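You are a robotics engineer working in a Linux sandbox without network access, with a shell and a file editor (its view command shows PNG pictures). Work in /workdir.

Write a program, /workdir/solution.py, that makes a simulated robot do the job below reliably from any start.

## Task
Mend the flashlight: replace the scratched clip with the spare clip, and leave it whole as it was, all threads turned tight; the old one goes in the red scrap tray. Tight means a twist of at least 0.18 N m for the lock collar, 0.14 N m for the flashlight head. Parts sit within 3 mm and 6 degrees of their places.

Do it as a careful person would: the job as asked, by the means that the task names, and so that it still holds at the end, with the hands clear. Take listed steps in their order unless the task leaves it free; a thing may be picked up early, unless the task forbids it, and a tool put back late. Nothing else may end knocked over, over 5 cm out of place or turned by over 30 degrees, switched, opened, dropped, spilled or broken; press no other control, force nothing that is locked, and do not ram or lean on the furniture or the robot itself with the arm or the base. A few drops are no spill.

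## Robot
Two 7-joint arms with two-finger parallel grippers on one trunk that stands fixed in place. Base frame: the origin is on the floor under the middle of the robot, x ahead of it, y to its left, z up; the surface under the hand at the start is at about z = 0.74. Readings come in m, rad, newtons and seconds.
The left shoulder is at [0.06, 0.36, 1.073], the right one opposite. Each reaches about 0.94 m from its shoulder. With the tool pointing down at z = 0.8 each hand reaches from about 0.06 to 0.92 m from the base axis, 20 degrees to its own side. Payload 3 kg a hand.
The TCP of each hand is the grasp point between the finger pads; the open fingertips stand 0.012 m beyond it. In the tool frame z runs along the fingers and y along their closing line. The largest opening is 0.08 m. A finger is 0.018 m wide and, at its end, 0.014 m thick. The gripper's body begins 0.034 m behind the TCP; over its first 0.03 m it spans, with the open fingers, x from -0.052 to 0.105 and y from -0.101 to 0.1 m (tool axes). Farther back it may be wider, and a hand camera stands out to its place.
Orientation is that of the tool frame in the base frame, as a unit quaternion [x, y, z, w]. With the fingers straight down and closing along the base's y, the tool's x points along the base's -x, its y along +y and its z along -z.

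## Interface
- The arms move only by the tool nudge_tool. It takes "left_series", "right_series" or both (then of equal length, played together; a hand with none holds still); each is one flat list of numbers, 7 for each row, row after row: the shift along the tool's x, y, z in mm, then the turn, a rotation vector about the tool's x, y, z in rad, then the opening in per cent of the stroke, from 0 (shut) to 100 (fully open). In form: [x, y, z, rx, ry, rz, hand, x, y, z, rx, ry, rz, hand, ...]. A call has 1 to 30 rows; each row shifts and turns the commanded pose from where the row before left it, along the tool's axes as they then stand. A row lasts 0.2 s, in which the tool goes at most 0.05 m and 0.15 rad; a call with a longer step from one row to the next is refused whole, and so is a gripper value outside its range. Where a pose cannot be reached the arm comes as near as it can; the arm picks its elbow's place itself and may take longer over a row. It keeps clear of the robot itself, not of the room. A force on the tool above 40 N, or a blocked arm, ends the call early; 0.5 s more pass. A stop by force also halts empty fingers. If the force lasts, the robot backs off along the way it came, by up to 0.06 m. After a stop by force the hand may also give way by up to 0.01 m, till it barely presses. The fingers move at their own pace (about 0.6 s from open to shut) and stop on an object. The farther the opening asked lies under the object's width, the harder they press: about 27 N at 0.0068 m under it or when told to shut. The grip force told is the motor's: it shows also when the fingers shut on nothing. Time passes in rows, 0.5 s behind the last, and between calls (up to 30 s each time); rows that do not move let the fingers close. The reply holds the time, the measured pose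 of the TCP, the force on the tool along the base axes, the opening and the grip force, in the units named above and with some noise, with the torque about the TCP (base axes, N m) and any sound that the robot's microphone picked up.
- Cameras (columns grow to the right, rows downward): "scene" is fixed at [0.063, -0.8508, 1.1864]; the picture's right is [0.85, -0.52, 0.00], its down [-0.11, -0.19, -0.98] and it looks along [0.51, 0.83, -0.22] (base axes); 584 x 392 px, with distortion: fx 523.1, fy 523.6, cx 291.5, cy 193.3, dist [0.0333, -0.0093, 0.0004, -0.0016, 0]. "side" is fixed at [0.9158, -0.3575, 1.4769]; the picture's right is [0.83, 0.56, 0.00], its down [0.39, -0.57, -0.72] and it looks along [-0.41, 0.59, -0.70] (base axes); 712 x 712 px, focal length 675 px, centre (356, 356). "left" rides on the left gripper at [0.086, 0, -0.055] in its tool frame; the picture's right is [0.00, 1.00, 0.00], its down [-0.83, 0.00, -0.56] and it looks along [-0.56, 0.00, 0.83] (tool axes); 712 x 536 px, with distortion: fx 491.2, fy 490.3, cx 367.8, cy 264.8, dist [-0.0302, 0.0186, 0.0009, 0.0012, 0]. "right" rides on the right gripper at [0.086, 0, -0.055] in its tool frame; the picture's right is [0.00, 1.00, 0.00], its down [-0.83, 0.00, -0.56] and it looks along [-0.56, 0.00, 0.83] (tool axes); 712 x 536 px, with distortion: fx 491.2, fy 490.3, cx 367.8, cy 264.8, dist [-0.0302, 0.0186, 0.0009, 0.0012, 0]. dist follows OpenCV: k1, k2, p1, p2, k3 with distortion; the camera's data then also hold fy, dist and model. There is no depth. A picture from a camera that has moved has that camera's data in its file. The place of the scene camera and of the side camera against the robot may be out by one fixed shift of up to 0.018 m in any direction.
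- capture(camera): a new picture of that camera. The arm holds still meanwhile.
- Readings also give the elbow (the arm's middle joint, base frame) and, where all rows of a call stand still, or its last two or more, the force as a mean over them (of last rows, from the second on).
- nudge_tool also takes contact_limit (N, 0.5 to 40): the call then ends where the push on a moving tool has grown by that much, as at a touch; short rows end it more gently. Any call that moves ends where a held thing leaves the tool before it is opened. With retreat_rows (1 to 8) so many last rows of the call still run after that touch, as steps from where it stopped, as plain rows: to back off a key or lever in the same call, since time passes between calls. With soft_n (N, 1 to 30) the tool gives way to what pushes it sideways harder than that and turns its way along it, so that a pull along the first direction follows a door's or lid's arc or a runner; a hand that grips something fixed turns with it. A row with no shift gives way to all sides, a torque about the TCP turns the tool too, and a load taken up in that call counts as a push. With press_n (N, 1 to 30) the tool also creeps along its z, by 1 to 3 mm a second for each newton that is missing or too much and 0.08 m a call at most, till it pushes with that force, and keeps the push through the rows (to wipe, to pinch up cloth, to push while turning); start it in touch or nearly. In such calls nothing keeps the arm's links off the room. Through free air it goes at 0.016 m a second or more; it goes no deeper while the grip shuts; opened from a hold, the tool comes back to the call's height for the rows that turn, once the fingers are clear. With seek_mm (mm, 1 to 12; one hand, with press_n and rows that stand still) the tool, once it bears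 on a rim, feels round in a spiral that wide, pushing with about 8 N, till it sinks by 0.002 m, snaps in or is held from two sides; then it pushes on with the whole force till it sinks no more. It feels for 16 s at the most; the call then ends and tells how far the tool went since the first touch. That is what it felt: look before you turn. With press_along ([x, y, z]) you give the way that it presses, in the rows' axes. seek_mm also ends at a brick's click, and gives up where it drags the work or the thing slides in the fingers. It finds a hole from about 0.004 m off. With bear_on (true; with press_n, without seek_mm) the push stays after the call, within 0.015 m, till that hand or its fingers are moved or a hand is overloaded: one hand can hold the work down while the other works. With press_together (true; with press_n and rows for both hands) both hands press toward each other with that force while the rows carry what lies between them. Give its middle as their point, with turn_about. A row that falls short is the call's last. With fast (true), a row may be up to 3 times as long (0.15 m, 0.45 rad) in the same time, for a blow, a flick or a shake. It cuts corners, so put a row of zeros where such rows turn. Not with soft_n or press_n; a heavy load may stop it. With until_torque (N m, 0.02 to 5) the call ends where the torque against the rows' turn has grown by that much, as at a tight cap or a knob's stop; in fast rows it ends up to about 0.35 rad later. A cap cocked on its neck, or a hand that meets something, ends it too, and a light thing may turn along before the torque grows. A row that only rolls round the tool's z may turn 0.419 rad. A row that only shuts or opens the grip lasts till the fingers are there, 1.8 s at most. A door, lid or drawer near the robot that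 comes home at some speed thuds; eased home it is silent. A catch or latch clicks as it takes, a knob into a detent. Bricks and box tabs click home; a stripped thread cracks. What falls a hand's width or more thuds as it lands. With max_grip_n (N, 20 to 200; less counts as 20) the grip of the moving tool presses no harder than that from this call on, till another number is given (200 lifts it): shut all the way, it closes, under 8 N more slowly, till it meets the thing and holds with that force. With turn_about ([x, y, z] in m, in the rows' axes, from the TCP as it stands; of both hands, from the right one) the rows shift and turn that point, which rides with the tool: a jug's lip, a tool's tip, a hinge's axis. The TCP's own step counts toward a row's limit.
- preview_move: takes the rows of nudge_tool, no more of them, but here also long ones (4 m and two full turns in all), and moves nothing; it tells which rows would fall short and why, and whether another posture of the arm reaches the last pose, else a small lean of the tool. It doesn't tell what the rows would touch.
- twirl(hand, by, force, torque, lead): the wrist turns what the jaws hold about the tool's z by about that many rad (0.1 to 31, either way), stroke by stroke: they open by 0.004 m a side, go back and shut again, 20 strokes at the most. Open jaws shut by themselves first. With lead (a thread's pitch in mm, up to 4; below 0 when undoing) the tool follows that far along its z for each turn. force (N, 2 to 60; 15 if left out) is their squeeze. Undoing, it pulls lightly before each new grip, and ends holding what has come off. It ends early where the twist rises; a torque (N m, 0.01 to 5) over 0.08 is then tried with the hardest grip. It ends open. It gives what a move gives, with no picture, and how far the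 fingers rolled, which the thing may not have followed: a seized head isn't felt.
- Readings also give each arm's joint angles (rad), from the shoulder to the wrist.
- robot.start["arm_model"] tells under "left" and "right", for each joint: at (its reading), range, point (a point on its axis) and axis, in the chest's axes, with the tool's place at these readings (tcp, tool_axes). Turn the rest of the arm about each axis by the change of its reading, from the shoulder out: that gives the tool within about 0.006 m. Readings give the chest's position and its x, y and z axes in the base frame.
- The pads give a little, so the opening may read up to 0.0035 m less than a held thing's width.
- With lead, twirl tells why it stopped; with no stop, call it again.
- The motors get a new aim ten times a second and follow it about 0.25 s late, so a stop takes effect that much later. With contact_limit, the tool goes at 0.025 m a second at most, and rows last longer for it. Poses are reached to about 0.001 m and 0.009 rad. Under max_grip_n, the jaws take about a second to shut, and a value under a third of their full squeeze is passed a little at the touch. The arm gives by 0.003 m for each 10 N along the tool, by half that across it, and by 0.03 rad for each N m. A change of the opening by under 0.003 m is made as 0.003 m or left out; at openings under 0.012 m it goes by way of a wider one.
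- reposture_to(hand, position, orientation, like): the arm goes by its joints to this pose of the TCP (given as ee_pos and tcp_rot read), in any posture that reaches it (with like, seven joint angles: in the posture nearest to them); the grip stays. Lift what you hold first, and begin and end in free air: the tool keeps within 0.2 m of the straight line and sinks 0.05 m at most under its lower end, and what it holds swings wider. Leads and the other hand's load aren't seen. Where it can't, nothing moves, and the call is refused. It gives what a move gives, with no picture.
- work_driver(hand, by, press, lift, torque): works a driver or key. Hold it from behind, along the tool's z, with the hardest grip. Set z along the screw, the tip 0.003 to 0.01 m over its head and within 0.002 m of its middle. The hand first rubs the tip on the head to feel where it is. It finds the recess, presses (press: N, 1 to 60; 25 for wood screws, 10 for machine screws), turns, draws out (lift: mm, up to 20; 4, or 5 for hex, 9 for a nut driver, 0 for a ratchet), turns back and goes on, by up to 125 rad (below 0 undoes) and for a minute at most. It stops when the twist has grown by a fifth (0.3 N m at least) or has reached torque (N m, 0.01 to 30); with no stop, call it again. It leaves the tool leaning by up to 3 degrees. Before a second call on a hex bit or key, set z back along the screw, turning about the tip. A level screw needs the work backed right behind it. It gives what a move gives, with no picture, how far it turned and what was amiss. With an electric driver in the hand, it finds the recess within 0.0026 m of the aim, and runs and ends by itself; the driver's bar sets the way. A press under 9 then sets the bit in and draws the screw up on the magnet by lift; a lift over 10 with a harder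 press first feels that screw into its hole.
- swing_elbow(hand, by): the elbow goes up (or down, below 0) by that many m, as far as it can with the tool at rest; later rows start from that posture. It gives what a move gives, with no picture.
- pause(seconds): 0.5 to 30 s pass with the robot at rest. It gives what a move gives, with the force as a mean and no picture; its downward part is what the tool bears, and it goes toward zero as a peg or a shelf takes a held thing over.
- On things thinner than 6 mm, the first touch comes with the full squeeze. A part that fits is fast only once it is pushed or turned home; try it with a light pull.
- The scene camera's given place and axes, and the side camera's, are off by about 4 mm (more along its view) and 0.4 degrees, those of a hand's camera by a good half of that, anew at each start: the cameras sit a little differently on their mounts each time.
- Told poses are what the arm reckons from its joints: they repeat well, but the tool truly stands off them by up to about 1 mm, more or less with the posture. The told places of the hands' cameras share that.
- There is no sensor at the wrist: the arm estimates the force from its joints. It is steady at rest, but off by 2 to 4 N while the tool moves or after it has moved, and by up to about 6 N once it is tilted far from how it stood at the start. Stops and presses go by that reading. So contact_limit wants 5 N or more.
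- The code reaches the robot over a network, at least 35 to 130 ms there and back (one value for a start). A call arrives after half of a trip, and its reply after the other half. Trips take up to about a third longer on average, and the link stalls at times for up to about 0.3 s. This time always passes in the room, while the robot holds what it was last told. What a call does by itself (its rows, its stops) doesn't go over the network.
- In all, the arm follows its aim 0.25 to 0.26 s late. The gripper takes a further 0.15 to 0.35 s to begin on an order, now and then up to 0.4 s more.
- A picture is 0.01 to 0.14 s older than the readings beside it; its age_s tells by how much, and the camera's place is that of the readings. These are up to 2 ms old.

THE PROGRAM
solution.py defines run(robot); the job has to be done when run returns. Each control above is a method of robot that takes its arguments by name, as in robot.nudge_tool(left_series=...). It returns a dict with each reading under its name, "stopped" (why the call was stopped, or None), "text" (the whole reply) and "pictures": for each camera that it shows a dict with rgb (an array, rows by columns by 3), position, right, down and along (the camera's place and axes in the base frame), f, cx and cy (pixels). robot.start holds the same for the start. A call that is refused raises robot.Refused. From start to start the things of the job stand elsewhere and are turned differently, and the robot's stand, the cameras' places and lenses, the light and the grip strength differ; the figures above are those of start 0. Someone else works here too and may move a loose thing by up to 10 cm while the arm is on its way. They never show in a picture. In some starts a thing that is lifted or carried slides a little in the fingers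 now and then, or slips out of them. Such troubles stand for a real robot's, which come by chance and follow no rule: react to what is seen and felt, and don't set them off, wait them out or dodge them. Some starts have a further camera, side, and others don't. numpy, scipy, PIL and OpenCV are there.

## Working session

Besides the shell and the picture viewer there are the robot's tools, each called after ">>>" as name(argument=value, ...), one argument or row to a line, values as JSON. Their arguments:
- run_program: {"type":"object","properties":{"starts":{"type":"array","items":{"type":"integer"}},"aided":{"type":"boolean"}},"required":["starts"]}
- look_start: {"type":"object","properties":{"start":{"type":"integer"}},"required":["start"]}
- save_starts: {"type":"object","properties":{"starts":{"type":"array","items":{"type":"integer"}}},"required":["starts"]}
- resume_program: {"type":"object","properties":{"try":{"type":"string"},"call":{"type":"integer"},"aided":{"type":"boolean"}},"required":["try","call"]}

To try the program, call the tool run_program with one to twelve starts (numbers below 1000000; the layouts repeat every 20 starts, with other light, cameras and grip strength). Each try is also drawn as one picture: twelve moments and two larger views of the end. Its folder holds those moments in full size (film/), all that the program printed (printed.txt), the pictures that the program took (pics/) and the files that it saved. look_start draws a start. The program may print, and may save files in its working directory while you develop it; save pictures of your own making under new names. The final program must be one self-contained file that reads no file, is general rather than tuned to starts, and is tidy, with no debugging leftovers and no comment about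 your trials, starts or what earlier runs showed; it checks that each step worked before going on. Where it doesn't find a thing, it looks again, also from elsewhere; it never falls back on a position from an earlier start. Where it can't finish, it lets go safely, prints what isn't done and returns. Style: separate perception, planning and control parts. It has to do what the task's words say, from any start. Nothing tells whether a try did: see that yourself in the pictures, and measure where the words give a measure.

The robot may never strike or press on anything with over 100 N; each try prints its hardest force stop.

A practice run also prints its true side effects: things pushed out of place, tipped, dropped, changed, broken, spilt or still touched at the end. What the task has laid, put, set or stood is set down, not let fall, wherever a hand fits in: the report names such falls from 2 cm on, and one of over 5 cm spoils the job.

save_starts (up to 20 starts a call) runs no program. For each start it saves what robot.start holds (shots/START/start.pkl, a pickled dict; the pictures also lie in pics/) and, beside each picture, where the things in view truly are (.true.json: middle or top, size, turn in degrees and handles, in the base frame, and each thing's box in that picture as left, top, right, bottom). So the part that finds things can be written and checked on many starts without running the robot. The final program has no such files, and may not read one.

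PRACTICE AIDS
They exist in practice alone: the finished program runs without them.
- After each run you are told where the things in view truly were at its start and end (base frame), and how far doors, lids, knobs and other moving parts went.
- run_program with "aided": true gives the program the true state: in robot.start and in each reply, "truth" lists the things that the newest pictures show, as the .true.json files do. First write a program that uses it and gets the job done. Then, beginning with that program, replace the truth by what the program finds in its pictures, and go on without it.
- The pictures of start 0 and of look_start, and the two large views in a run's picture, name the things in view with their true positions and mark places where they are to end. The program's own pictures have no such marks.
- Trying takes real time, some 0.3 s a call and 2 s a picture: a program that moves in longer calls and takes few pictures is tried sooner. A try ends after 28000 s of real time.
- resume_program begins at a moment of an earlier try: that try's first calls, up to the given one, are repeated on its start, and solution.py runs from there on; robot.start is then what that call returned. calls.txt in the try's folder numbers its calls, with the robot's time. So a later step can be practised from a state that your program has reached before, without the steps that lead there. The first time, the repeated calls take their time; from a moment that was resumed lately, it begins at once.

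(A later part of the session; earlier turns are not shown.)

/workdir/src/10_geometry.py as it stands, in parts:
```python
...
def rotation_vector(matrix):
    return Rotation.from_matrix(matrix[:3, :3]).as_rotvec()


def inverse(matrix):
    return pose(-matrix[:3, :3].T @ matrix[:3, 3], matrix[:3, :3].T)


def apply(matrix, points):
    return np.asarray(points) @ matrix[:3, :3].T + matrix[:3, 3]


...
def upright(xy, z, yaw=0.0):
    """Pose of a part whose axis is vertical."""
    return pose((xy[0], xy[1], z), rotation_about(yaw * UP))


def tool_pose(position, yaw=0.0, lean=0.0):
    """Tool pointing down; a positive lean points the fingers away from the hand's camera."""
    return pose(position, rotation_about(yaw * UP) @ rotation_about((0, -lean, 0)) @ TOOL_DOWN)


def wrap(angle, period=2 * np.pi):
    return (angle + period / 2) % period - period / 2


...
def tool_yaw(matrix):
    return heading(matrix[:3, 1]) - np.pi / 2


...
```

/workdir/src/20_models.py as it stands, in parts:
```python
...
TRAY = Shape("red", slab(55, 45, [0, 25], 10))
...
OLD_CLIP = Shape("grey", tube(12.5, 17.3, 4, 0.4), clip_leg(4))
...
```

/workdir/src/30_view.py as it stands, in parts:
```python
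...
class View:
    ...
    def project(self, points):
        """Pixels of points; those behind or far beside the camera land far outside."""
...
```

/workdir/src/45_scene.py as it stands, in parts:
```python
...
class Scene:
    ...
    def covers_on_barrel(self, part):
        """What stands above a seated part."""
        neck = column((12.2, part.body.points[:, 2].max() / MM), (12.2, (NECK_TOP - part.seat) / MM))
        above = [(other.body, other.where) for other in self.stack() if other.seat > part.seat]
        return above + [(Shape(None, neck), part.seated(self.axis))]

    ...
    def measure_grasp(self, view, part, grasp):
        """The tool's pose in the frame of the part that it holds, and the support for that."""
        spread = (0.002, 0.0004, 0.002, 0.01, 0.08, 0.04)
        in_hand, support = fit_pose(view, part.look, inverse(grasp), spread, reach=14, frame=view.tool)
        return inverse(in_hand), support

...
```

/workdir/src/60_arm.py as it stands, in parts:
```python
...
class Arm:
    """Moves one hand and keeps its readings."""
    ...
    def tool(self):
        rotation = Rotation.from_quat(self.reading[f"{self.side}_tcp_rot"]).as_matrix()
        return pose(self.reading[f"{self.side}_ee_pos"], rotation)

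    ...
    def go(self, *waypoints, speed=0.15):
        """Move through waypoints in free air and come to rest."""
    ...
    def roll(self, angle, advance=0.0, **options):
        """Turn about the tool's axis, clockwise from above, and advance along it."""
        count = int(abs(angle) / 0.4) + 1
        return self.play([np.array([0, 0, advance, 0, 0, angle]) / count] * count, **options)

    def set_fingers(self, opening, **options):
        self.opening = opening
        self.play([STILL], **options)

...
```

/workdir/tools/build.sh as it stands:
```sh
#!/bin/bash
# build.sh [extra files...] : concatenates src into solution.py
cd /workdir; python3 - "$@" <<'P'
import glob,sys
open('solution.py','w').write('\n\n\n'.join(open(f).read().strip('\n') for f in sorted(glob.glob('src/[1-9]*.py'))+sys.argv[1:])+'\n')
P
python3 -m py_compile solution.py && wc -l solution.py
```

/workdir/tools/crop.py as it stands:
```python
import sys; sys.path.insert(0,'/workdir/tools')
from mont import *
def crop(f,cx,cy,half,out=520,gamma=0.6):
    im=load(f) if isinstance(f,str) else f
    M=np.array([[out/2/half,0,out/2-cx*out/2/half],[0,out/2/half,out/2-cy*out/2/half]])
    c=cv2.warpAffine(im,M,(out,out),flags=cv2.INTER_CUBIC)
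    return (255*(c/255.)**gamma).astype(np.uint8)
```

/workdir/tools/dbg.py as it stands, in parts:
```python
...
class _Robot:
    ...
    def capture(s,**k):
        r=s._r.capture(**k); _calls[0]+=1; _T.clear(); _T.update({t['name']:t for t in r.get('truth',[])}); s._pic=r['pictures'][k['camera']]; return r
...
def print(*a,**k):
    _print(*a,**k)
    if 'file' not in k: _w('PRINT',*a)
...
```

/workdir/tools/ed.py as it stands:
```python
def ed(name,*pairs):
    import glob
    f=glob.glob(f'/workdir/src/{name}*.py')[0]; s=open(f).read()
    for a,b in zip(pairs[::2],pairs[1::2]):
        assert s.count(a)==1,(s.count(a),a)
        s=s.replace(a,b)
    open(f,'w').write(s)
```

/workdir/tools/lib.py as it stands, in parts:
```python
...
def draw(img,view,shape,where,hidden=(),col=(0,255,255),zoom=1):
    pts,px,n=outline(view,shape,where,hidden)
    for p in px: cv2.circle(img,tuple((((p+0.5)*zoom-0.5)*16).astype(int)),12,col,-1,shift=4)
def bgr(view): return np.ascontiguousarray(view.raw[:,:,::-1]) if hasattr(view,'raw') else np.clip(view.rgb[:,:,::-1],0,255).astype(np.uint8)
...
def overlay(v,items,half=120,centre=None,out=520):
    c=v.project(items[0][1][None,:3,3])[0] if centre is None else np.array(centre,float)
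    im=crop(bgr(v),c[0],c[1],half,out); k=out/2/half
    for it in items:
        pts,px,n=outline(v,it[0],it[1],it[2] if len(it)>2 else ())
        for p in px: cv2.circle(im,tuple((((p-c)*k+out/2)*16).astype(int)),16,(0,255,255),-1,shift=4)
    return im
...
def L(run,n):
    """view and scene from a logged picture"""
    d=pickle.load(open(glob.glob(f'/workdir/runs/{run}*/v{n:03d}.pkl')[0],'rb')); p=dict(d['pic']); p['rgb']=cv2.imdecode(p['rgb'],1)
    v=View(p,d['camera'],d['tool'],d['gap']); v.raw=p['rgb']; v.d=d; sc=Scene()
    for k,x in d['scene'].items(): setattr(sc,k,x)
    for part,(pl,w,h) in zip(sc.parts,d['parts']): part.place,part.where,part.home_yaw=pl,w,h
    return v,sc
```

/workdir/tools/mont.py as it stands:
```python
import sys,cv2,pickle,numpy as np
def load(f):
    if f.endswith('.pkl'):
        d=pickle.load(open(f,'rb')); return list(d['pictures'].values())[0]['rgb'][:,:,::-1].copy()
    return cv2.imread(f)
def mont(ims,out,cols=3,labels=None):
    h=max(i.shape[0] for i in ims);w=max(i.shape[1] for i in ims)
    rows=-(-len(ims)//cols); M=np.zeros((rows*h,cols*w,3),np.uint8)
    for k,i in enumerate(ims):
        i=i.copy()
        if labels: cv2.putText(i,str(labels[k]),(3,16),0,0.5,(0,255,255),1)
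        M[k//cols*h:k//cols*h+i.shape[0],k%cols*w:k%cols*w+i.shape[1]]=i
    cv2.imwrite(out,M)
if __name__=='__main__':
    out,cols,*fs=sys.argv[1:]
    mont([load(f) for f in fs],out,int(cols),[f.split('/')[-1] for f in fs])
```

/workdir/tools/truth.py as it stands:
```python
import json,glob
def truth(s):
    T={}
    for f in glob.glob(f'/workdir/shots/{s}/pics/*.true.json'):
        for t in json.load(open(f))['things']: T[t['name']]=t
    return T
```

>>> run_program(
  starts=[0,1],
  aided=true,
)

```text
start 0: the program ran to its end; ended at 261 s after 133 calls; force stops 0; side effects: old clip is still touched; picture: runs/016_start0/film.png
truly, at the start (base frame, m): flashlight barrel middle [0.705, 0.17, 0.809], turned -90.0 degrees; spare clip middle [0.731, 0.042, 0.79], turned -112.0 degrees; grip ring middle [0.705, 0.17, 0.853], turned -90.0 degrees; lanyard ring middle [0.705, 0.165, 0.86], turned -90.0 degrees; lamp module middle [0.705, 0.17, 0.879], turned -90.0 degrees; lock collar middle [0.705, 0.17, 0.871], turned -90.0 degrees; flashlight head middle [0.705, 0.17, 0.887], turned -90.0 degrees; scratched clip middle [0.703, 0.17, 0.819], turned -90.0 degrees; red scrap tray top [0.61, 0.02, 0.744], turned -90.0 degrees; scrap tray middle [0.61, 0.02, 0.752], turned -90.0 degrees; clip peg middle [0.733, 0.041, 0.781], turned -112.0 degrees; plinth middle [0.83, -0.225, 0.754], turned -97.0 degrees
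truly, at the end (base frame, m): flashlight barrel middle [0.705, 0.17, 0.809], turned -89.0 degrees; spare clip middle [0.731, 0.042, 0.79], turned -112.0 degrees; grip ring middle [0.626, 0.308, 0.744], turned -108.0 degrees; lanyard ring middle [0.583, 0.236, 0.743], turned -169.0 degrees; lamp module middle [0.705, 0.279, 0.756], turned 159.0 degrees; lock collar middle [0.705, 0.279, 0.748], turned 157.0 degrees; flashlight head middle [0.705, 0.279, 0.765], turned 157.0 degrees; scratched clip middle [0.591, 0.139, 1.093], turned -89.0 degrees; red scrap tray top [0.61, 0.02, 0.744], turned -90.0 degrees; clip peg middle [0.733, 0.041, 0.781], turned -112.0 degrees; scrap tray middle [0.61, 0.02, 0.752], turned -90.0 degrees; leaflet middle [0.911, 0.063, 0.873], turned -91.0 degrees
Trying again: the hand finds no way to put the scratched clip on the tray.
Trying again: the hand finds no way to put the scratched clip on the tray.
Trying again: the hand finds no way to put the scratched clip on the tray.
Trying again: the hand finds no way to put the scratched clip on the tray.
Trying again: the hand finds no way to put the scratched clip on the tray.
Trying again: the hand finds no way to put the scratched clip on the tray.
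Stopped: the scratched clip could not be put on the tray. Not done: lay the scratched clip in the tray; fit the spare clip; put back the grip ring; put back the lanyard ring; put back the top; screw the top tight; look the work over.

start 1: the program ran to its end; ended at 234 s after 123 calls; force stops 0; side effects: old clip is still touched; picture: runs/016_start1/film.png
truly, at the start (base frame, m): flashlight barrel middle [0.755, 0.07, 0.809], turned -90.0 degrees; spare clip middle [0.774, -0.141, 0.79], turned -107.0 degrees; grip ring middle [0.755, 0.07, 0.853], turned -90.0 degrees; lanyard ring middle [0.755, 0.065, 0.86], turned -90.0 degrees; lamp module middle [0.755, 0.07, 0.879], turned -90.0 degrees; lock collar middle [0.755, 0.07, 0.871], turned -90.0 degrees; flashlight head middle [0.755, 0.07, 0.887], turned -90.0 degrees; scratched clip middle [0.753, 0.07, 0.819], turned -90.0 degrees; red scrap tray top [0.682, -0.031, 0.744], turned 169.0 degrees; clip peg middle [0.776, -0.141, 0.781], turned -107.0 degrees; scrap tray middle [0.682, -0.031, 0.752], turned 169.0 degrees; short ruler middle [0.857, -0.485, 0.826], turned -90.0 degrees; plinth middle [0.88, -0.325, 0.754], turned -97.0 degrees; plinth middle [0.865, -0.395, 0.754], turned -86.0 degrees
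truly, at the end (base frame, m): flashlight barrel middle [0.755, 0.07, 0.809], turned -89.0 degrees; spare clip middle [0.774, -0.141, 0.79], turned -107.0 degrees; grip ring middle [0.714, 0.226, 0.744], turned -129.0 degrees; lanyard ring middle [0.655, 0.166, 0.743], turned 170.0 degrees; lamp module middle [0.783, 0.176, 0.756], turned -48.0 degrees; lock collar middle [0.783, 0.176, 0.748], turned -49.0 degrees; flashlight head middle [0.783, 0.176, 0.765], turned -49.0 degrees; scratched clip middle [0.631, 0.045, 1.092], turned -89.0 degrees; red scrap tray top [0.682, -0.031, 0.744], turned 169.0 degrees; scrap tray middle [0.682, -0.031, 0.752], turned 169.0 degrees; clip peg middle [0.776, -0.141, 0.781], turned -107.0 degrees; leaflet middle [0.984, -0.014, 0.873], turned -97.0 degrees
Trying again: the hand finds no way to put the scratched clip on the tray.
Trying again: the hand finds no way to put the scratched clip on the tray.
Trying again: the hand finds no way to put the scratched clip on the tray.
Trying again: the hand finds no way to put the scratched clip on the tray.
Trying again: the hand finds no way to put the scratched clip on the tray.
Trying again: the hand finds no way to put the scratched clip on the tray.
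Stopped: the scratched clip could not be put on the tray. Not done: lay the scratched clip in the tray; fit the spare clip; put back the grip ring; put back the lanyard ring; put back the top; screw the top tight; look the work over.
```

```bash
cd /workdir; grep -n -A32 "plan_pick ('scratched" runs/016_start0/log.txt | cut -c1-200 | head -40; grep -A22 "plan_pick ('scratched" runs/016_start1/log.txt | grep -v '^#' | cut -c1-200; grep -h "comes_off [TF]\|measure_grasp" runs/016*/log.txt | cut -c1-150
```

```text
131:      plan_pick ('scratched clip', 'left', '[0.0 0.0 7.7] y0.0 l30.0')
132-#100 t196 l travel<look_down_on<inspect<take [704.4 171.3 926.1] y-0.5 l0.1 gap55.9 Fz 0.5 Tz -0.05  
133-      look v019 #101 look_down_on<inspect<take 
134-      measure_axis (True, array([704.7, 170. ]))
135-#102 t199 l travel<close_on<take [704.8 169.5 898.1] y-0.6 l29.8 gap47.9 Fz 0.2 Tz -0.18  
136-#103 t201 l lower<close_on<take [705.2 169.9 855.2] y-0.6 l29.8 gap47.9 Fz 0.9 Tz 0.01  
137-#104 t203 l close_on<take [705.2 169.6 852.7] y-0.6 l29.8 gap47.9 Fz 1.3 Tz -0.04  
138-#105 t204 l set_fingers<close_on<take [704.9 169.5 852.6] y-0.7 l30.1 gap34.1 Fz 1.3 Tz 0.01  
139-#106 t206 l lift<take [704.8 170.1 891.5] y-0.7 l30.1 gap34.1 Fz 0.6 Tz -0.15  
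140-#107 t213 l travel<put_in_tray [601.4 42.9 954.2] y-151.6 l17.4 gap34.1 Fz -0.8 Tz 0.0  
141-#108 t216 l travel<put_in_tray [581.8 20.4 853.6] y179.9 l25.9 gap34.1 Fz 1.1 Tz 0.03  
142-      look v020 #109 check_load<put_in_tray scratched clip [0.61, 0.02, 0.837] y91.0 t56
143-      measure_grasp scratched clip sup 0.90 change mm [ 2.3 -0.3 -1.4] deg [-0.3 -0.8 -0.2] -> [589.6 20.7 851.6] y179.9 t55.1
144-      find_tray False
145-#110 t223 l travel<survey<put_in_tray [614.3 140.9 1115.3] y-0.1 l14.6 gap34.1 Fz -0.9 Tz -0.25  
146-      look v021 #111 survey<put_in_tray scratched clip [0.589, 0.141, 1.093] y-89.0 t45
147-      find_part ('top', '[705.3 279.5 740.0] y60.0 t0.0')
148-      find_part ('lanyard ring', '[588.2 238.0 740.0] y-78.9 t0.0')
149-      find_part ('grip ring', '[625.8 309.1 740.0] y-20.0 t0.0')
150-      find_part ('spare clip', False)
151-      find_tray [610.1 20.6 740.0] y90.0 t0.0
152-#112 t231 l travel<put_in_tray [581.4 21.3 852.0] y-179.7 l27.2 gap34.1 Fz 0.1 Tz -0.05  
153-      look v022 #113 check_load<put_in_tray scratched clip [0.611, 0.021, 0.836] y91.0 t57
154-      measure_grasp scratched clip sup 0.95 change mm [ 0.7 -0.1 -0.5] deg [-0.1  0.1 -0. ] -> [589.6 21.7 851.0] y-179.9 t56.5
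155-      find_tray False
156-#114 t238 l travel<survey<put_in_tray [615.9 139.0 1115.7] y-0.5 l14.3 gap34.1 Fz -1.5 Tz -0.23  
157-      look v023 #115 survey<put_in_tray scratched clip [0.591, 0.139, 1.093] y-89.0 t44
158-      find_part ('top', '[705.3 279.6 740.0] y60.0 t0.0')
159-      find_part ('lanyard ring', '[588.1 238.0 740.0] y-78.8 t0.0')
160-      find_part ('grip ring', '[625.8 309.1 740.0] y-20.0 t0.0')
161-      find_part ('spare clip', False)
162-      find_tray [610.1 20.5 740.0] y89.9 t0.0
163-PRINT Trying again: the hand finds no way to put the scratched clip on the tray.
      plan_pick ('scratched clip', 'left', '[0.0 0.0 7.7] y0.0 l30.0')
      look v018 #94 look_down_on<inspect<take 
      measure_axis (True, array([755.1,  70.2]))
      look v019 #102 check_load<put_in_tray scratched clip [0.67, -0.037, 0.838] y80.0 t56
      measure_grasp scratched clip sup 0.86 change mm [ 2.2  0.  -1.6] deg [ 0.1 -1.1 -0.3] -> [649.9 -32.7 853.5] y169.4 t55.0
      find_tray False
      look v020 #105 survey<put_in_tray scratched clip [0.632, 0.044, 1.093] y-90.0 t44
      find_part ('top', '[784.2 176.1 740.0] y39.8 t0.0')
      find_part ('lanyard ring', '[660.7 165.5 740.0] y-102.6 t0.0')
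      find_part ('grip ring', '[715.0 226.5 740.0] y-39.7 t0.0')
      find_part ('spare clip', '[777.1 -141.9 816.0] y-21.2 t0.0')
      find_tray [682.4 -30.0 740.0] y169.3 t0.0
PRINT Trying again: the hand finds no way to put the scratched clip on the tray.
      comes_off False
      comes_off False
      comes_off True
      measure_grasp top sup 1.00 change mm [0.5 0.  0.5] deg [ 0.  -1.9 -0. ] -> [704.5 281.2 800.1] y60.0 t1.7
      measure_grasp lanyard ring sup 0.98 change mm [0.1 0.  0.7] deg [-0.   0.1 -0.9] -> [587.9 236.9 799.6] y-78.6 t0.4
      measure_grasp grip ring sup 1.00 change mm [ 0.1 -0.   0.3] deg [ 0.1  0.6 -0.4] -> [625.7 308.2 798.7] y-19.6 t0.7
      measure_grasp scratched clip sup 0.90 change mm [ 2.3 -0.3 -1.4] deg [-0.3 -0.8 -0.2] -> [589.6 20.7 851.6] y179.9 t55.1
      measure_grasp scratched clip sup 0.95 change mm [ 0.7 -0.1 -0.5] deg [-0.1  0.1 -0. ] -> [589.6 21.7 851.0] y-179.9 t56.5
      comes_off False
      comes_off True
      measure_grasp top sup 1.00 change mm [0.7 0.2 2.2] deg [ 0.1  0.2 -0.2] -> [784.3 176.6 798.2] y40.9 t0.7
      measure_grasp lanyard ring sup 0.93 change mm [-0.5  0.1  0.3] deg [-0.  -0.7 -1.5] -> [660.3 164.5 799.5] y-98.1 t0.6
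      measure_grasp grip ring sup 0.95 change mm [ 0.2 -0.1 -0.1] deg [ 0.1  0.1 -0.1] -> [713.1 224.7 800.1] y-40.2 t0.1
      measure_grasp scratched clip sup 0.86 change mm [ 2.2  0.  -1.6] deg [ 0.1 -1.1 -0.3] -> [649.9 -32.7 853.5] y169.4 t55.0
```

```bash
cd /workdir/tools && python3 - <<'P'
from lib import *
ims=[]
for run,n in (('016_start0',20),('016_start0',22),('016_start1',19)):
    v,sc=L(run,n); g=v.d['grasp']; im=bgr(v).copy()
    draw(im,v,OLD_CLIP,v.tool@inverse(g)); draw(im,v,TRAY,sc.tray,col=(255,255,0)); ims.append(im)
cv2.imwrite('../view/a.png',cv2.resize(np.hstack(ims),None,fx=.8,fy=.8))
P
```

```text
(no output)
```

View /workdir/view/a.png

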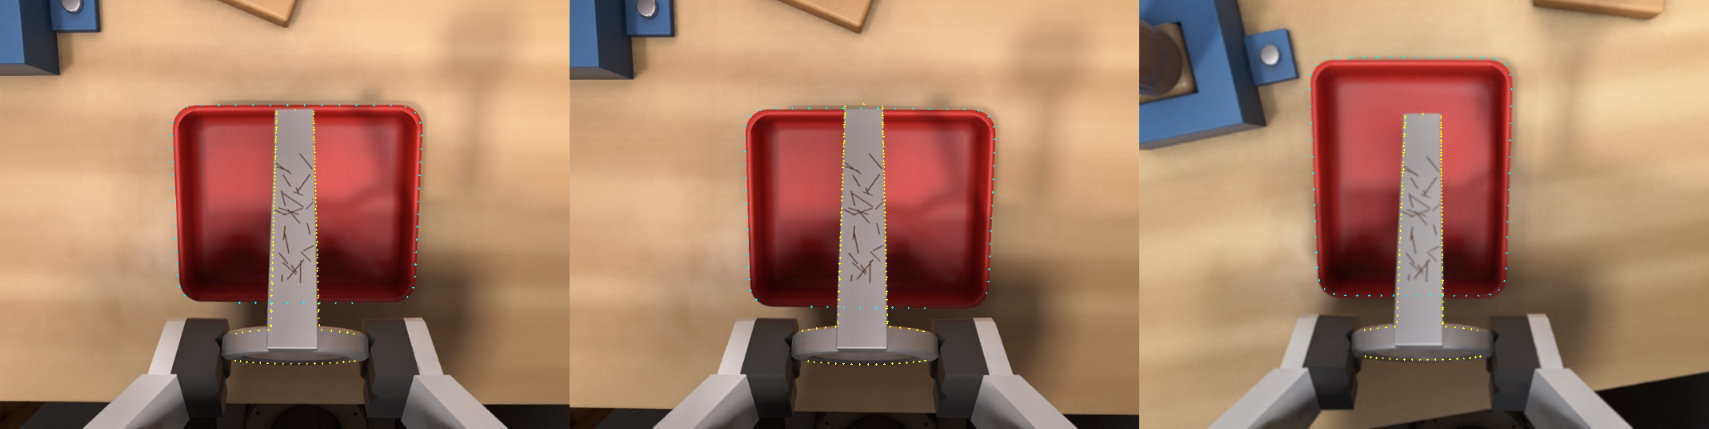

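```bash
cd /workdir/tools && python3 - <<'P'
from lib import *
ims=[]
v,sc=L('016_start0',20)
t=tool_pose((.7049,.1695,.8526),np.radians(-.7),np.radians(30.1)); g=inverse(upright((.7047,.170),.845,np.radians(-0.5)))@t
ims.append(overlay(v,[(OLD_CLIP,v.tool@inverse(g))],180,centre=(368,295),out=720))
v,sc=L('016_start0',19)
ims.append(overlay(v,[(OLD_CLIP,sc.old.where,sc.covers_on_barrel(sc.old))],120,centre=v.project(apply(sc.old.where,[(-.015,0,-.015)]))[0],out=720))
cv2.imwrite('../view/a.png',np.hstack(ims))
print([ (k,t) for k,t in v.d['truth'].items() if 'clip' in k])
P
```

```text
[('spare clip', {'name': 'spare clip', 'centre': [0.731, 0.042, 0.79], 'size': [0.035, 0.037, 0.06], 'yaw': -112.0, 'tilt': 0, 'foot_top_z': [0.76, 0.82]}), ('scratched clip', {'name': 'scratched clip', 'centre': [0.703, 0.171, 0.819], 'size': [0.035, 0.037, 0.06], 'yaw': -88.0, 'tilt': 0, 'foot_top_z': [0.789, 0.849]}), ('clip peg', {'name': 'clip peg', 'centre': [0.733, 0.041, 0.781], 'size': [0.06, 0.06, 0.083], 'yaw': -112.0, 'tilt': 0, 'foot_top_z': [0.74, 0.823]})]
```

View /workdir/view/a.png

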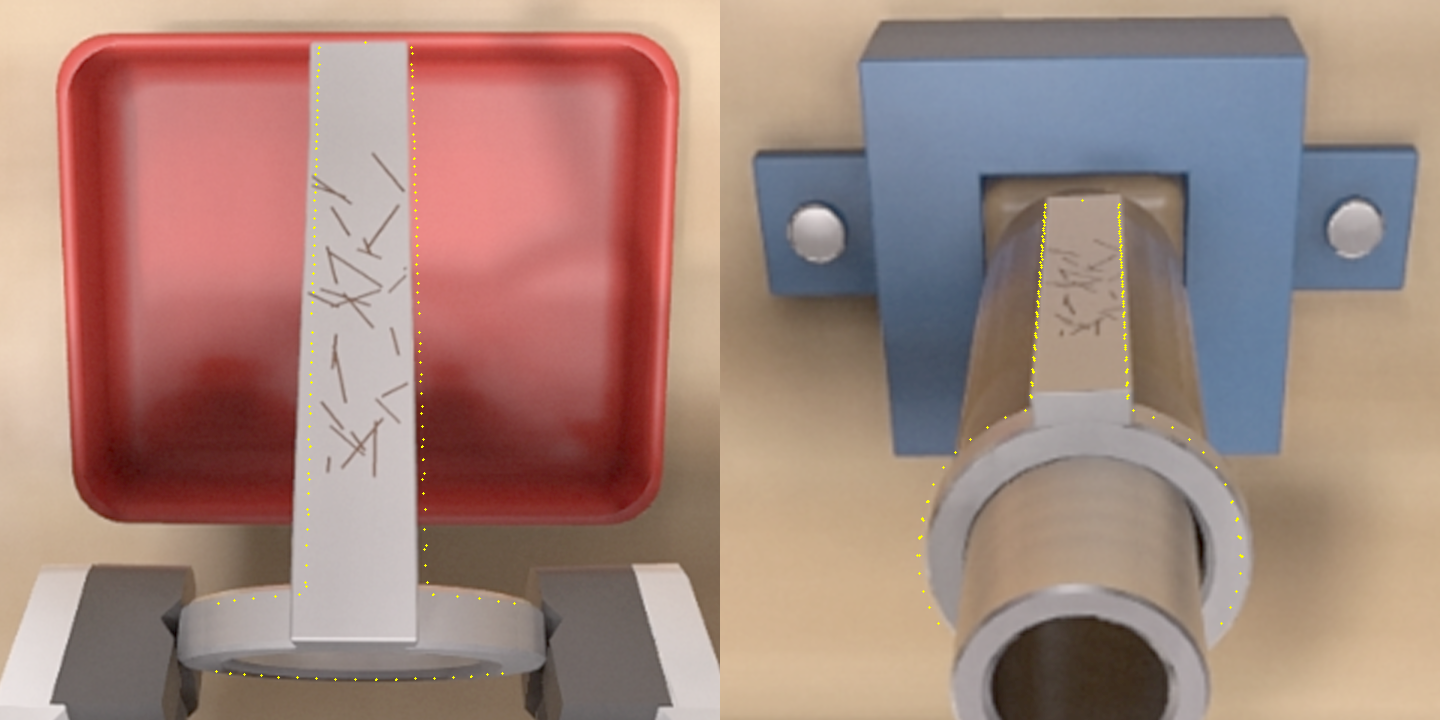

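```bash
cd /workdir/tools && python3 - <<'P'
from ed import ed
ed('30','''    of numbers. Also returns the share of the outlines that then lies on an edge.
    """
    numbers, support = np.zeros(count), 0.0
''','''    of numbers. One more number allows for blur, which makes things look a little fatter or thinner.
    Also returns the share of the outlines that then lies on an edge.
    """
    numbers, support = np.zeros(count), 0.0
''','''        step = np.zeros(count)
        for width in np.geomspace(search, max(search / 6, 0.7), 8):
            weight = strength / (1 + ((offset - slope @ step) / width) ** 2) ** 2 / 4
            step = np.linalg.solve(slope.T @ (weight[:, None] * slope) + np.eye(count),
                                   slope.T @ (weight * offset) - numbers)
        numbers = numbers + step
''','''        slope = np.column_stack([slope, np.full(len(slope), 0.6)])
        step = np.zeros(count + 1)
        for width in np.geomspace(search, max(search / 6, 0.7), 8):
            weight = strength / (1 + ((offset - slope @ step) / width) ** 2) ** 2 / 4
            step = np.linalg.solve(slope.T @ (weight[:, None] * slope) + np.eye(count + 1),
                                   slope.T @ (weight * offset) - (*numbers, 0))
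        numbers = numbers + step[:-1]
''')
P
python3 - <<'P'
from lib import *
ims=[]
for run,ns in (('016_start0',(8,9,10)),('016_start1',(8,9))):
    for n in ns:
        v,sc=L(run,n); T=v.d['truth']
        print(run,n,(v.tool[2,3]*1000).round(1),{k:(t['centre'][2],t['yaw']) for k,t in T.items() if k in('flashlight barrel','grip ring','lock collar','flashlight head')})
        ims.append(crop(bgr(v),368,330,170,340))
for run in ('016_start0','016_start1'):
    for l in open(f'../runs/{run}/log.txt'):
        if 'check_load<' in l and ' look ' in l:
            v,sc=L(run,int(l.split()[1][1:])); p=[p for p in sc.parts if p.place=='hand'][0]; g=v.d['grasp']
            g2,sup=sc.measure_grasp(v,p,g); print(l.split()[1],p.name,'%.2f'%sup,((inverse(g2)-inverse(g))[:3,3]*1000).round(1),np.degrees(rotation_vector(inverse(g2)@g)).round(1),(apply(v.tool@inverse(g2),(p.body.points.min(0)+p.body.points.max(0))/2)*1000).round(1),l.split(' ',10)[-1].strip()[-40:])
cv2.imwrite('../view/a.png',np.hstack(ims))
P
```

```text
016_start0 8 903.8 {'flashlight barrel': (0.817, -89.0), 'grip ring': (0.861, -88.0), 'lock collar': (0.881, -83.0), 'flashlight head': (0.897, -83.0)}
016_start0 9 905.0 {'flashlight barrel': (0.818, -89.0), 'grip ring': (0.862, -88.0), 'lock collar': (0.883, 97.0), 'flashlight head': (0.899, 97.0)}
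016_start0 10 905.4 {'flashlight barrel': (0.809, -89.0), 'grip ring': (0.853, -88.0), 'lock collar': (0.883, -83.0), 'flashlight head': (0.899, -83.0)}
016_start1 8 903.8 {'flashlight barrel': (0.817, -89.0), 'grip ring': (0.861, -89.0), 'lock collar': (0.882, -89.0), 'flashlight head': (0.899, -89.0)}
016_start1 9 905.0 {'flashlight barrel': (0.809, -89.0), 'grip ring': (0.853, -89.0), 'lock collar': (0.883, 91.0), 'flashlight head': (0.899, 91.0)}
v011 top 1.00 [0.5 0.  0.5] [ 0.  -1.9 -0. ] [704.6 281.8 819.1] ight head [0.704, 0.28, 0.822] y158.0 t0
v014 lanyard ring 0.98 [0.4 0.  0.4] [ 0.   0.5 -0.8] [582.6 236.  802.9] rd ring [0.583, 0.236, 0.803] y-169.0 t0
v017 grip ring 1.00 [ 0.1 -0.   0.4] [ 0.1  0.6 -0.5] [625.8 308.2 802.6] ip ring [0.626, 0.308, 0.802] y-108.0 t0
v020 scratched clip 0.95 [ 1.4 -0.3 -0.7] [-0.4 -0.8 -0.3] [611.   20.7 836.6] tched clip [0.61, 0.02, 0.837] y91.0 t56
v022 scratched clip 0.96 [ 0.5 -0.1 -0.4] [-0.1  0.2 -0. ] [611.8  21.8 837.2] hed clip [0.611, 0.021, 0.836] y91.0 t57
v010 top 1.00 [0.7 0.2 2.2] [ 0.1  0.2 -0.2] [784.2 176.4 817.2] ght head [0.784, 0.176, 0.822] y-48.0 t0
v013 lanyard ring 0.97 [-0.   0.1  0. ] [-0.1 -0.1 -1.5] [655.  165.5 802.8] ard ring [0.655, 0.165, 0.802] y171.0 t0
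v016 grip ring 0.95 [ 0.2 -0.1 -0.2] [ 0.1  0.1 -0.1] [713.  224.7 804.2] ip ring [0.713, 0.225, 0.804] y-130.0 t0
v019 scratched clip 0.89 [ 0.9 -0.  -0.7] [ 0.  -1.  -0.4] [670.9 -36.4 838.1] hed clip [0.67, -0.037, 0.838] y80.0 t56
```

View /workdir/view/a.png

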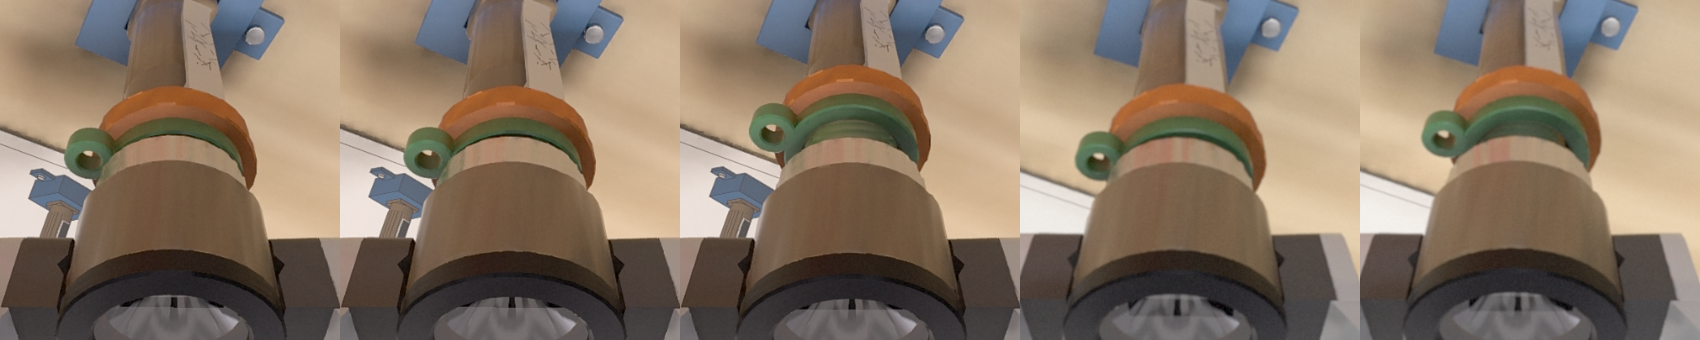

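```bash
cd /workdir && grep "roll<unscrew\|close_on<grip_top\|comes_off" runs/016_start0/log.txt | cut -c1-130; grep "roll<unscrew" runs/016_start1/log.txt | cut -c1-130; grep -n "^23\|^ *2[0-3] " runs/016_start0/calls.txt | cut -c1-300
```

```text
#16 t37 l travel<close_on<grip_top<unscrew<take [704.9 169.9 934.0] y-154.0 l0.1 gap54.0 Fz 0.4 Tz 0.02  
#17 t40 l lower<close_on<grip_top<unscrew<take [704.7 169.3 893.1] y-154.0 l0.0 gap54.0 Fz 1.6 Tz -0.06  
#18 t41 l close_on<grip_top<unscrew<take [705.1 170.4 890.0] y-154.0 l0.1 gap54.0 Fz 0.1 Tz 0.06  
#19 t42 l set_fingers<close_on<grip_top<unscrew<take [705.1 170.2 890.2] y-154.0 l0.4 gap40.0 Fz -0.5 Tz -0.04  
#20 t45 l roll<unscrew<take [705.3 170.3 891.1] y26.0 l0.2 gap40.0 Fz -0.8 Tz -0.12  
#24 t53 l roll<unscrew<take [705.3 170.6 891.4] y25.9 l0.3 gap39.6 Fz -0.4 Tz -0.09  
#28 t60 l roll<unscrew<take [705.4 170.1 892.7] y25.9 l0.4 gap39.2 Fz -0.7 Tz -0.17  
#32 t67 l roll<unscrew<take [705.6 171.1 893.8] y25.9 l0.4 gap38.9 Fz -1.4 Tz -0.08  
#36 t77 l roll<unscrew<take [705.5 170.2 894.3] y25.9 l0.3 gap39.0 Fz 0.2 Tz 0.01  
#40 t84 l roll<unscrew<take [705.6 170.7 894.6] y26.0 l0.3 gap39.0 Fz -0.6 Tz -0.23  
#44 t91 l roll<unscrew<take [705.3 170.0 896.1] y25.9 l0.3 gap39.0 Fz 0.4 Tz -0.05  
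#45 t93 l lift<comes_off<unscrew<take [705.1 170.3 903.8] y25.8 l0.3 gap39.0 Fz -2.5 Tz -0.17  
      look v008 #46 comes_off<unscrew<take 
#47 t95 l lift<comes_off<unscrew<take [705.1 170.1 896.1] y25.8 l0.3 gap38.9 Fz -0.7 Tz 0.05  
      comes_off False
#51 t102 l roll<unscrew<take [705.4 170.7 896.5] y26.0 l0.5 gap38.9 Fz -0.2 Tz 0.02  
#52 t104 l lift<comes_off<unscrew<take [705.4 170.9 905.0] y25.8 l0.5 gap38.9 Fz -2.9 Tz -0.02  
      look v009 #53 comes_off<unscrew<take 
#54 t105 l lift<comes_off<unscrew<take [705.1 170.4 896.6] y25.8 l0.3 gap38.9 Fz -3.2 Tz 0.03  
      comes_off False
#58 t112 l roll<unscrew<take [705.5 170.2 897.9] y25.9 l0.4 gap38.9 Fz -0.8 Tz -0.09  
#59 t114 l lift<comes_off<unscrew<take [705.4 170.4 905.4] y25.8 l0.3 gap38.9 Fz -0.9 Tz -0.08  
      look v010 #60 comes_off<unscrew<take 
      comes_off True
#20 t43 l roll<unscrew<take [755.2 70.2 890.8] y19.7 l0.3 gap39.0 Fz -0.2 Tz -0.09  
#24 t50 l roll<unscrew<take [755.1 69.4 891.6] y19.8 l0.4 gap39.0 Fz -0.6 Tz 0.01  
#28 t58 l roll<unscrew<take [754.8 69.6 892.4] y19.9 l0.3 gap38.7 Fz -0.4 Tz 0.23  
#32 t66 l roll<unscrew<take [755.0 69.3 892.9] y19.8 l0.2 gap38.7 Fz 0.4 Tz 0.0  
#36 t74 l roll<unscrew<take [754.9 69.7 893.7] y19.6 l0.2 gap38.7 Fz 0.2 Tz 0.26  
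#40 t83 l roll<unscrew<take [754.6 69.7 894.2] y19.7 l0.1 gap38.7 Fz -0.8 Tz 0.13  
#44 t90 l roll<unscrew<take [754.8 69.3 895.7] y20.0 l0.2 gap38.7 Fz -1.2 Tz 0.18  
#51 t101 l roll<unscrew<take [755.4 70.2 895.8] y19.8 l0.2 gap38.7 Fz 0.0 Tz 0.08  
20:20 44.7 s nudge_tool
21:21 45.9 s nudge_tool
22:22 48.2 s nudge_tool
23:23 49.8 s nudge_tool
```

```bash
cd /workdir && cat > tools/e4.py <<'P'
def run(robot):
    arm=Arm(robot,'left'); arm.opening=0
    def show(tag):
        r=robot.capture(camera='left')
        print(tag,'yaw %.0f z %.1f gap %.1f F %.1f Tz %.2f'%(np.degrees(wrap(tool_yaw(arm.tool))),arm.tool[2,3]*1000,arm.gap*1000,arm.reading['left_finger_force'],arm.twist),[(t['name'][-6:],t['centre'][2],t['yaw']) for t in r['truth'] if t['name'] in('flashlight barrel','lock collar','flashlight head')])
    show('start')
    for k in range(2):
        for i in range(3): arm.roll(-np.pi/3,-0.0005/3); show('turn')
        arm.set_fingers(0.054); show('open'); arm.roll(np.pi); show('back'); arm.set_fingers(0); show('shut')
P
tools/build.sh tools/e4.py
```

```text
1419 solution.py
```

>>> resume_program(
  try="016_start0",
  call=19,
  aided=true,
)

```text
start 0: the program ran to its end; ended at 61 s after 25 calls; force stops 0; side effects: light head is still touched; picture: runs/017_start0/film.png
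truly, at the start (base frame, m): flashlight barrel middle [0.705, 0.17, 0.809], turned -90.0 degrees; spare clip middle [0.731, 0.042, 0.79], turned -112.0 degrees; grip ring middle [0.705, 0.17, 0.853], turned -90.0 degrees; lanyard ring middle [0.705, 0.165, 0.86], turned -90.0 degrees; lamp module middle [0.705, 0.17, 0.879], turned -90.0 degrees; lock collar middle [0.705, 0.17, 0.871], turned -90.0 degrees; flashlight head middle [0.705, 0.17, 0.887], turned -90.0 degrees; scratched clip middle [0.703, 0.17, 0.819], turned -90.0 degrees; red scrap tray top [0.61, 0.02, 0.744], turned -90.0 degrees; scrap tray middle [0.61, 0.02, 0.752], turned -90.0 degrees; clip peg middle [0.733, 0.041, 0.781], turned -112.0 degrees; plinth middle [0.83, -0.225, 0.754], turned -97.0 degrees
truly, at the end (base frame, m): flashlight barrel middle [0.705, 0.17, 0.809], turned -90.0 degrees; spare clip middle [0.731, 0.042, 0.79], turned -112.0 degrees; grip ring middle [0.704, 0.171, 0.853], turned -90.0 degrees; lanyard ring middle [0.704, 0.166, 0.86], turned -90.0 degrees; lamp module middle [0.704, 0.17, 0.879], turned -85.0 degrees; lock collar middle [0.704, 0.17, 0.872], turned -86.0 degrees; flashlight head middle [0.704, 0.17, 0.888], turned -86.0 degrees; scratched clip middle [0.703, 0.171, 0.82], turned -90.0 degrees; red scrap tray top [0.61, 0.02, 0.744], turned -90.0 degrees; clip peg middle [0.733, 0.041, 0.781], turned -112.0 degrees; scrap tray middle [0.61, 0.02, 0.752], turned -90.0 degrees; leaflet middle [0.911, 0.063, 0.873], turned -91.0 degrees; plinth middle [0.83, -0.225, 0.754], turned -97.0 degrees
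start yaw -154 z 890.5 gap 40.0 F 26.8 Tz -0.04 [('barrel', 0.809, -90.0), ('collar', 0.871, -90.0), ('t head', 0.887, -90.0)]
turn yaw -94 z 890.6 gap 40.0 F 26.8 Tz -0.09 [('barrel', 0.809, -89.0), ('collar', 0.872, -30.0), ('t head', 0.888, -30.0)]
turn yaw -34 z 890.7 gap 40.0 F 27.1 Tz -0.01 [('barrel', 0.809, -89.0), ('collar', 0.872, 30.0), ('t head', 0.888, 30.0)]
turn yaw 26 z 890.9 gap 40.0 F 26.7 Tz -0.05 [('barrel', 0.809, -89.0), ('collar', 0.872, 90.0), ('t head', 0.888, 90.0)]
open yaw 26 z 890.8 gap 53.8 F 0.1 Tz -0.14 [('barrel', 0.81, -90.0), ('collar', 0.873, 90.0), ('t head', 0.889, 90.0)]
back yaw -154 z 890.4 gap 53.8 F 0.1 Tz -0.06 [('barrel', 0.81, -90.0), ('collar', 0.872, -88.0), ('t head', 0.888, -88.0)]
shut yaw -154 z 890.5 gap 39.6 F 26.9 Tz -0.13 [('barrel', 0.809, -90.0), ('collar', 0.871, -88.0), ('t head', 0.888, -88.0)]
turn yaw -94 z 890.8 gap 39.6 F 26.5 Tz -0.09 [('barrel', 0.809, -89.0), ('collar', 0.872, -28.0), ('t head', 0.888, -28.0)]
turn yaw -34 z 891.2 gap 39.6 F 27.4 Tz -0.12 [('barrel', 0.809, -89.0), ('collar', 0.872, 32.0), ('t head', 0.888, 32.0)]
turn yaw 26 z 891.6 gap 39.6 F 26.8 Tz 0.01 [('barrel', 0.81, -89.0), ('collar', 0.872, 92.0), ('t head', 0.889, 92.0)]
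open yaw 26 z 890.9 gap 53.0 F 0.1 Tz -0.01 [('barrel', 0.81, -90.0), ('collar', 0.873, 92.0), ('t head', 0.889, 92.0)]
back yaw -154 z 890.8 gap 53.4 F 0.1 Tz 0.03 [('barrel', 0.81, -90.0), ('collar', 0.873, -86.0), ('t head', 0.889, -86.0)]
shut yaw -154 z 890.7 gap 39.2 F 26.8 Tz -0.15 [('barrel', 0.809, -90.0), ('collar', 0.872, -86.0), ('t head', 0.888, -86.0)]
```

```bash
cd /workdir && ls runs/017_start0/pics runs/017_start0/film | head -60 | tr '\n' ' '; grep -h "set_fingers<regrip\|roll<regrip" runs/016_start0/log.txt | cut -c1-120 | head -24; grep -h "roll<regrip" runs/016_start1/log.txt | cut -c1-120; cd tools; python3 - <<'P'
from lib import *
fs=sorted(glob.glob('../runs/017_start0/pics/*left.png'))
print(len(fs))
ims=[cv2.imread(f)[200:536,110:620] for f in (fs[-10],fs[-9],fs[-8])]
cv2.imwrite('../view/a.png',np.hstack(ims))
P
```

```text
runs/017_start0/film: 00_0s.png 01_6s.png 02_11s.png 03_18s.png 04_28s.png 05_35s.png 06_35s.png 07_41s.png 08_46s.png 09_52s.png 10_57s.png 11_61s.png  runs/017_start0/pics: 027_left.json 027_left.png 029_left.json 029_left.png 031_left.json 031_left.png 034_left.json 034_left.png 036_left.json 036_left.png 038_left.json 038_left.png 041_left.json 041_left.png 043_left.json 043_left.png 045_left.json 045_left.png 047_left.json 047_left.png 050_left.json 050_left.png 052_left.json 052_left.png 054_left.json 054_left.png #21 t46 l set_fingers<regrip<unscrew<take [705.4 169.7 890.8] y25.9 l0.2 gap53.5 Fz -0.9 Tz -0.09  
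#22 t48 l roll<regrip<unscrew<take [705.0 171.1 890.5] y-154.3 l0.2 gap53.8 Fz -3.3 Tz -0.05  
#23 t50 l set_fingers<regrip<unscrew<take [705.3 170.1 890.4] y-154.3 l0.3 gap39.7 Fz 0.2 Tz -0.11  
#25 t54 l set_fingers<regrip<unscrew<take [705.1 169.9 891.6] y25.9 l0.4 gap53.2 Fz -3.3 Tz -0.01  
#26 t56 l roll<regrip<unscrew<take [705.5 170.8 891.4] y-154.3 l0.3 gap53.3 Fz -3.6 Tz -0.06  
#27 t58 l set_fingers<regrip<unscrew<take [704.9 170.1 892.2] y-154.3 l0.2 gap39.2 Fz -0.9 Tz -0.06  
#29 t61 l set_fingers<regrip<unscrew<take [705.4 169.5 892.9] y25.8 l0.4 gap53.8 Fz -3.3 Tz -0.14  
#30 t63 l roll<regrip<unscrew<take [705.1 170.8 893.0] y-154.5 l0.2 gap53.8 Fz -1.1 Tz -0.06  
#31 t65 l set_fingers<regrip<unscrew<take [704.8 170.3 892.2] y-154.2 l0.4 gap39.0 Fz 0.4 Tz 0.01  
#33 t69 l set_fingers<regrip<unscrew<take [705.7 170.3 892.8] y25.8 l0.3 gap53.9 Fz 0.1 Tz -0.03  
#34 t72 l roll<regrip<unscrew<take [705.3 170.2 893.6] y-154.1 l0.4 gap53.9 Fz 0.4 Tz -0.12  
#35 t75 l set_fingers<regrip<unscrew<take [705.3 170.2 893.6] y-154.1 l0.4 gap39.0 Fz 0.4 Tz -0.11  
#37 t78 l set_fingers<regrip<unscrew<take [705.6 170.2 894.3] y25.9 l0.3 gap54.0 Fz 0.0 Tz 0.01  
#38 t80 l roll<regrip<unscrew<take [705.5 169.8 894.1] y-154.5 l0.2 gap54.0 Fz 0.8 Tz 0.07  
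#39 t82 l set_fingers<regrip<unscrew<take [705.0 170.4 893.8] y-154.2 l0.3 gap39.0 Fz -0.3 Tz -0.07  
#41 t85 l set_fingers<regrip<unscrew<take [705.7 170.6 894.8] y26.0 l0.3 gap54.0 Fz -0.2 Tz -0.19  
#42 t87 l roll<regrip<unscrew<take [705.1 169.8 894.7] y-154.7 l0.2 gap54.0 Fz 0.1 Tz -0.04  
#43 t89 l set_fingers<regrip<unscrew<take [705.4 170.0 895.4] y-154.2 l0.2 gap39.0 Fz 2.7 Tz -0.18  
#48 t96 l set_fingers<regrip<unscrew<take [705.1 170.1 896.2] y25.8 l0.3 gap53.9 Fz -0.1 Tz 0.06  
#49 t98 l roll<regrip<unscrew<take [705.2 170.5 895.3] y-154.6 l0.3 gap53.9 Fz -0.2 Tz -0.05  
#50 t100 l set_fingers<regrip<unscrew<take [705.4 170.8 895.8] y-154.2 l0.3 gap38.9 Fz -0.6 Tz -0.14  
#55 t106 l set_fingers<regrip<unscrew<take [705.2 170.4 896.9] y25.8 l0.4 gap53.9 Fz -0.4 Tz 0.04  
#56 t108 l roll<regrip<unscrew<take [705.3 170.9 896.0] y-154.6 l0.4 gap53.9 Fz -0.1 Tz -0.23  
#57 t110 l set_fingers<regrip<unscrew<take [705.3 170.2 895.9] y-154.2 l0.2 gap38.9 Fz 0.5 Tz -0.11  
#22 t46 l roll<regrip<unscrew<take [754.8 70.2 891.2] y-160.5 l0.3 gap54.0 Fz -0.4 Tz 0.0  
#26 t54 l roll<regrip<unscrew<take [754.9 70.0 890.9] y-160.8 l0.4 gap54.0 Fz -0.4 Tz 0.17  
#30 t62 l roll<regrip<unscrew<take [754.5 70.4 891.7] y-160.3 l0.4 gap53.7 Fz -0.5 Tz 0.05  
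#34 t70 l roll<regrip<unscrew<take [754.5 69.6 893.2] y-160.5 l0.5 gap53.7 Fz 1.4 Tz 0.1  
#38 t78 l roll<regrip<unscrew<take [755.0 69.3 893.5] y-160.7 l0.3 gap53.7 Fz -0.2 Tz 0.17  
#42 t87 l roll<regrip<unscrew<take [754.8 69.5 895.2] y-160.7 l0.4 gap53.7 Fz -0.6 Tz 0.29  
#49 t97 l roll<regrip<unscrew<take [755.0 70.6 895.8] y-160.7 l0.2 gap53.7 Fz -0.2 Tz 0.0  
13
```

View /workdir/view/a.png

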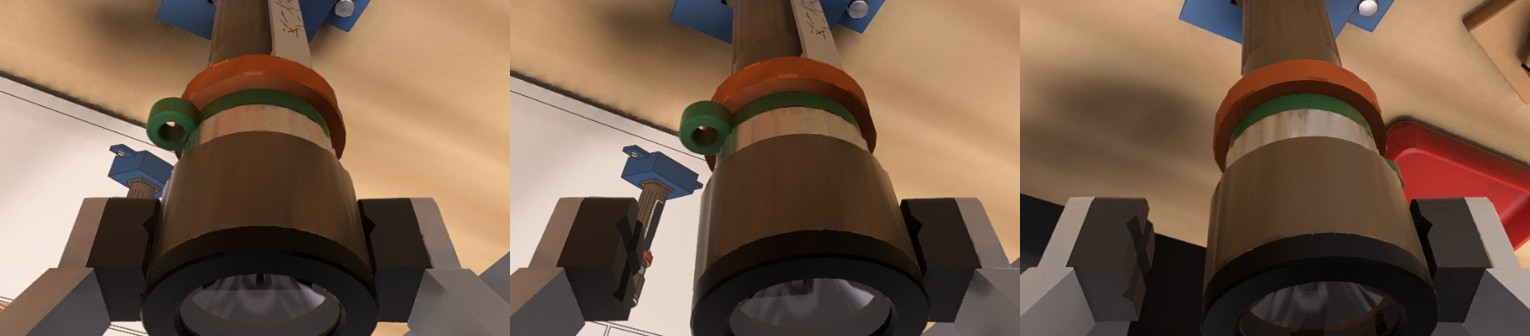

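```bash
cd /workdir
cat > tools/e4.py <<'P'
def run(robot):
    arm=Arm(robot,'left'); arm.opening=0
    def state():
        r=robot.capture(camera='left'); T={t['name']:t for t in r['truth']}; h=T['flashlight head']['centre']
        return np.hypot(h[0]-.705,h[1]-.170)*1000,h[2]-.8875
    yaw=tool_yaw(arm.tool)
    for h in (890,886,894,897,900,892,888):
        out=[]
        for k in range(4):
            arm.roll(-0.45); g=arm.gap; arm.set_fingers(0.054); off,rise=state(); out.append('%.1f/%.1f:%.0f'%(g*1000,arm.gap*1000,off))
            if off>3: arm.set_fingers(0.07); out.append('(wide %.0f)'%state()[0])
            nxt=h if k<3 else {890:886,886:894,894:897,897:900,900:892,892:888,888:888}[h]
            arm.go(tool_pose((.705,.170,nxt/1000+rise),yaw+0.13*k)); arm.set_fingers(0)
        print(h,*out)
P
tools/build.sh tools/e4.py
```

```text
1424 solution.py
```

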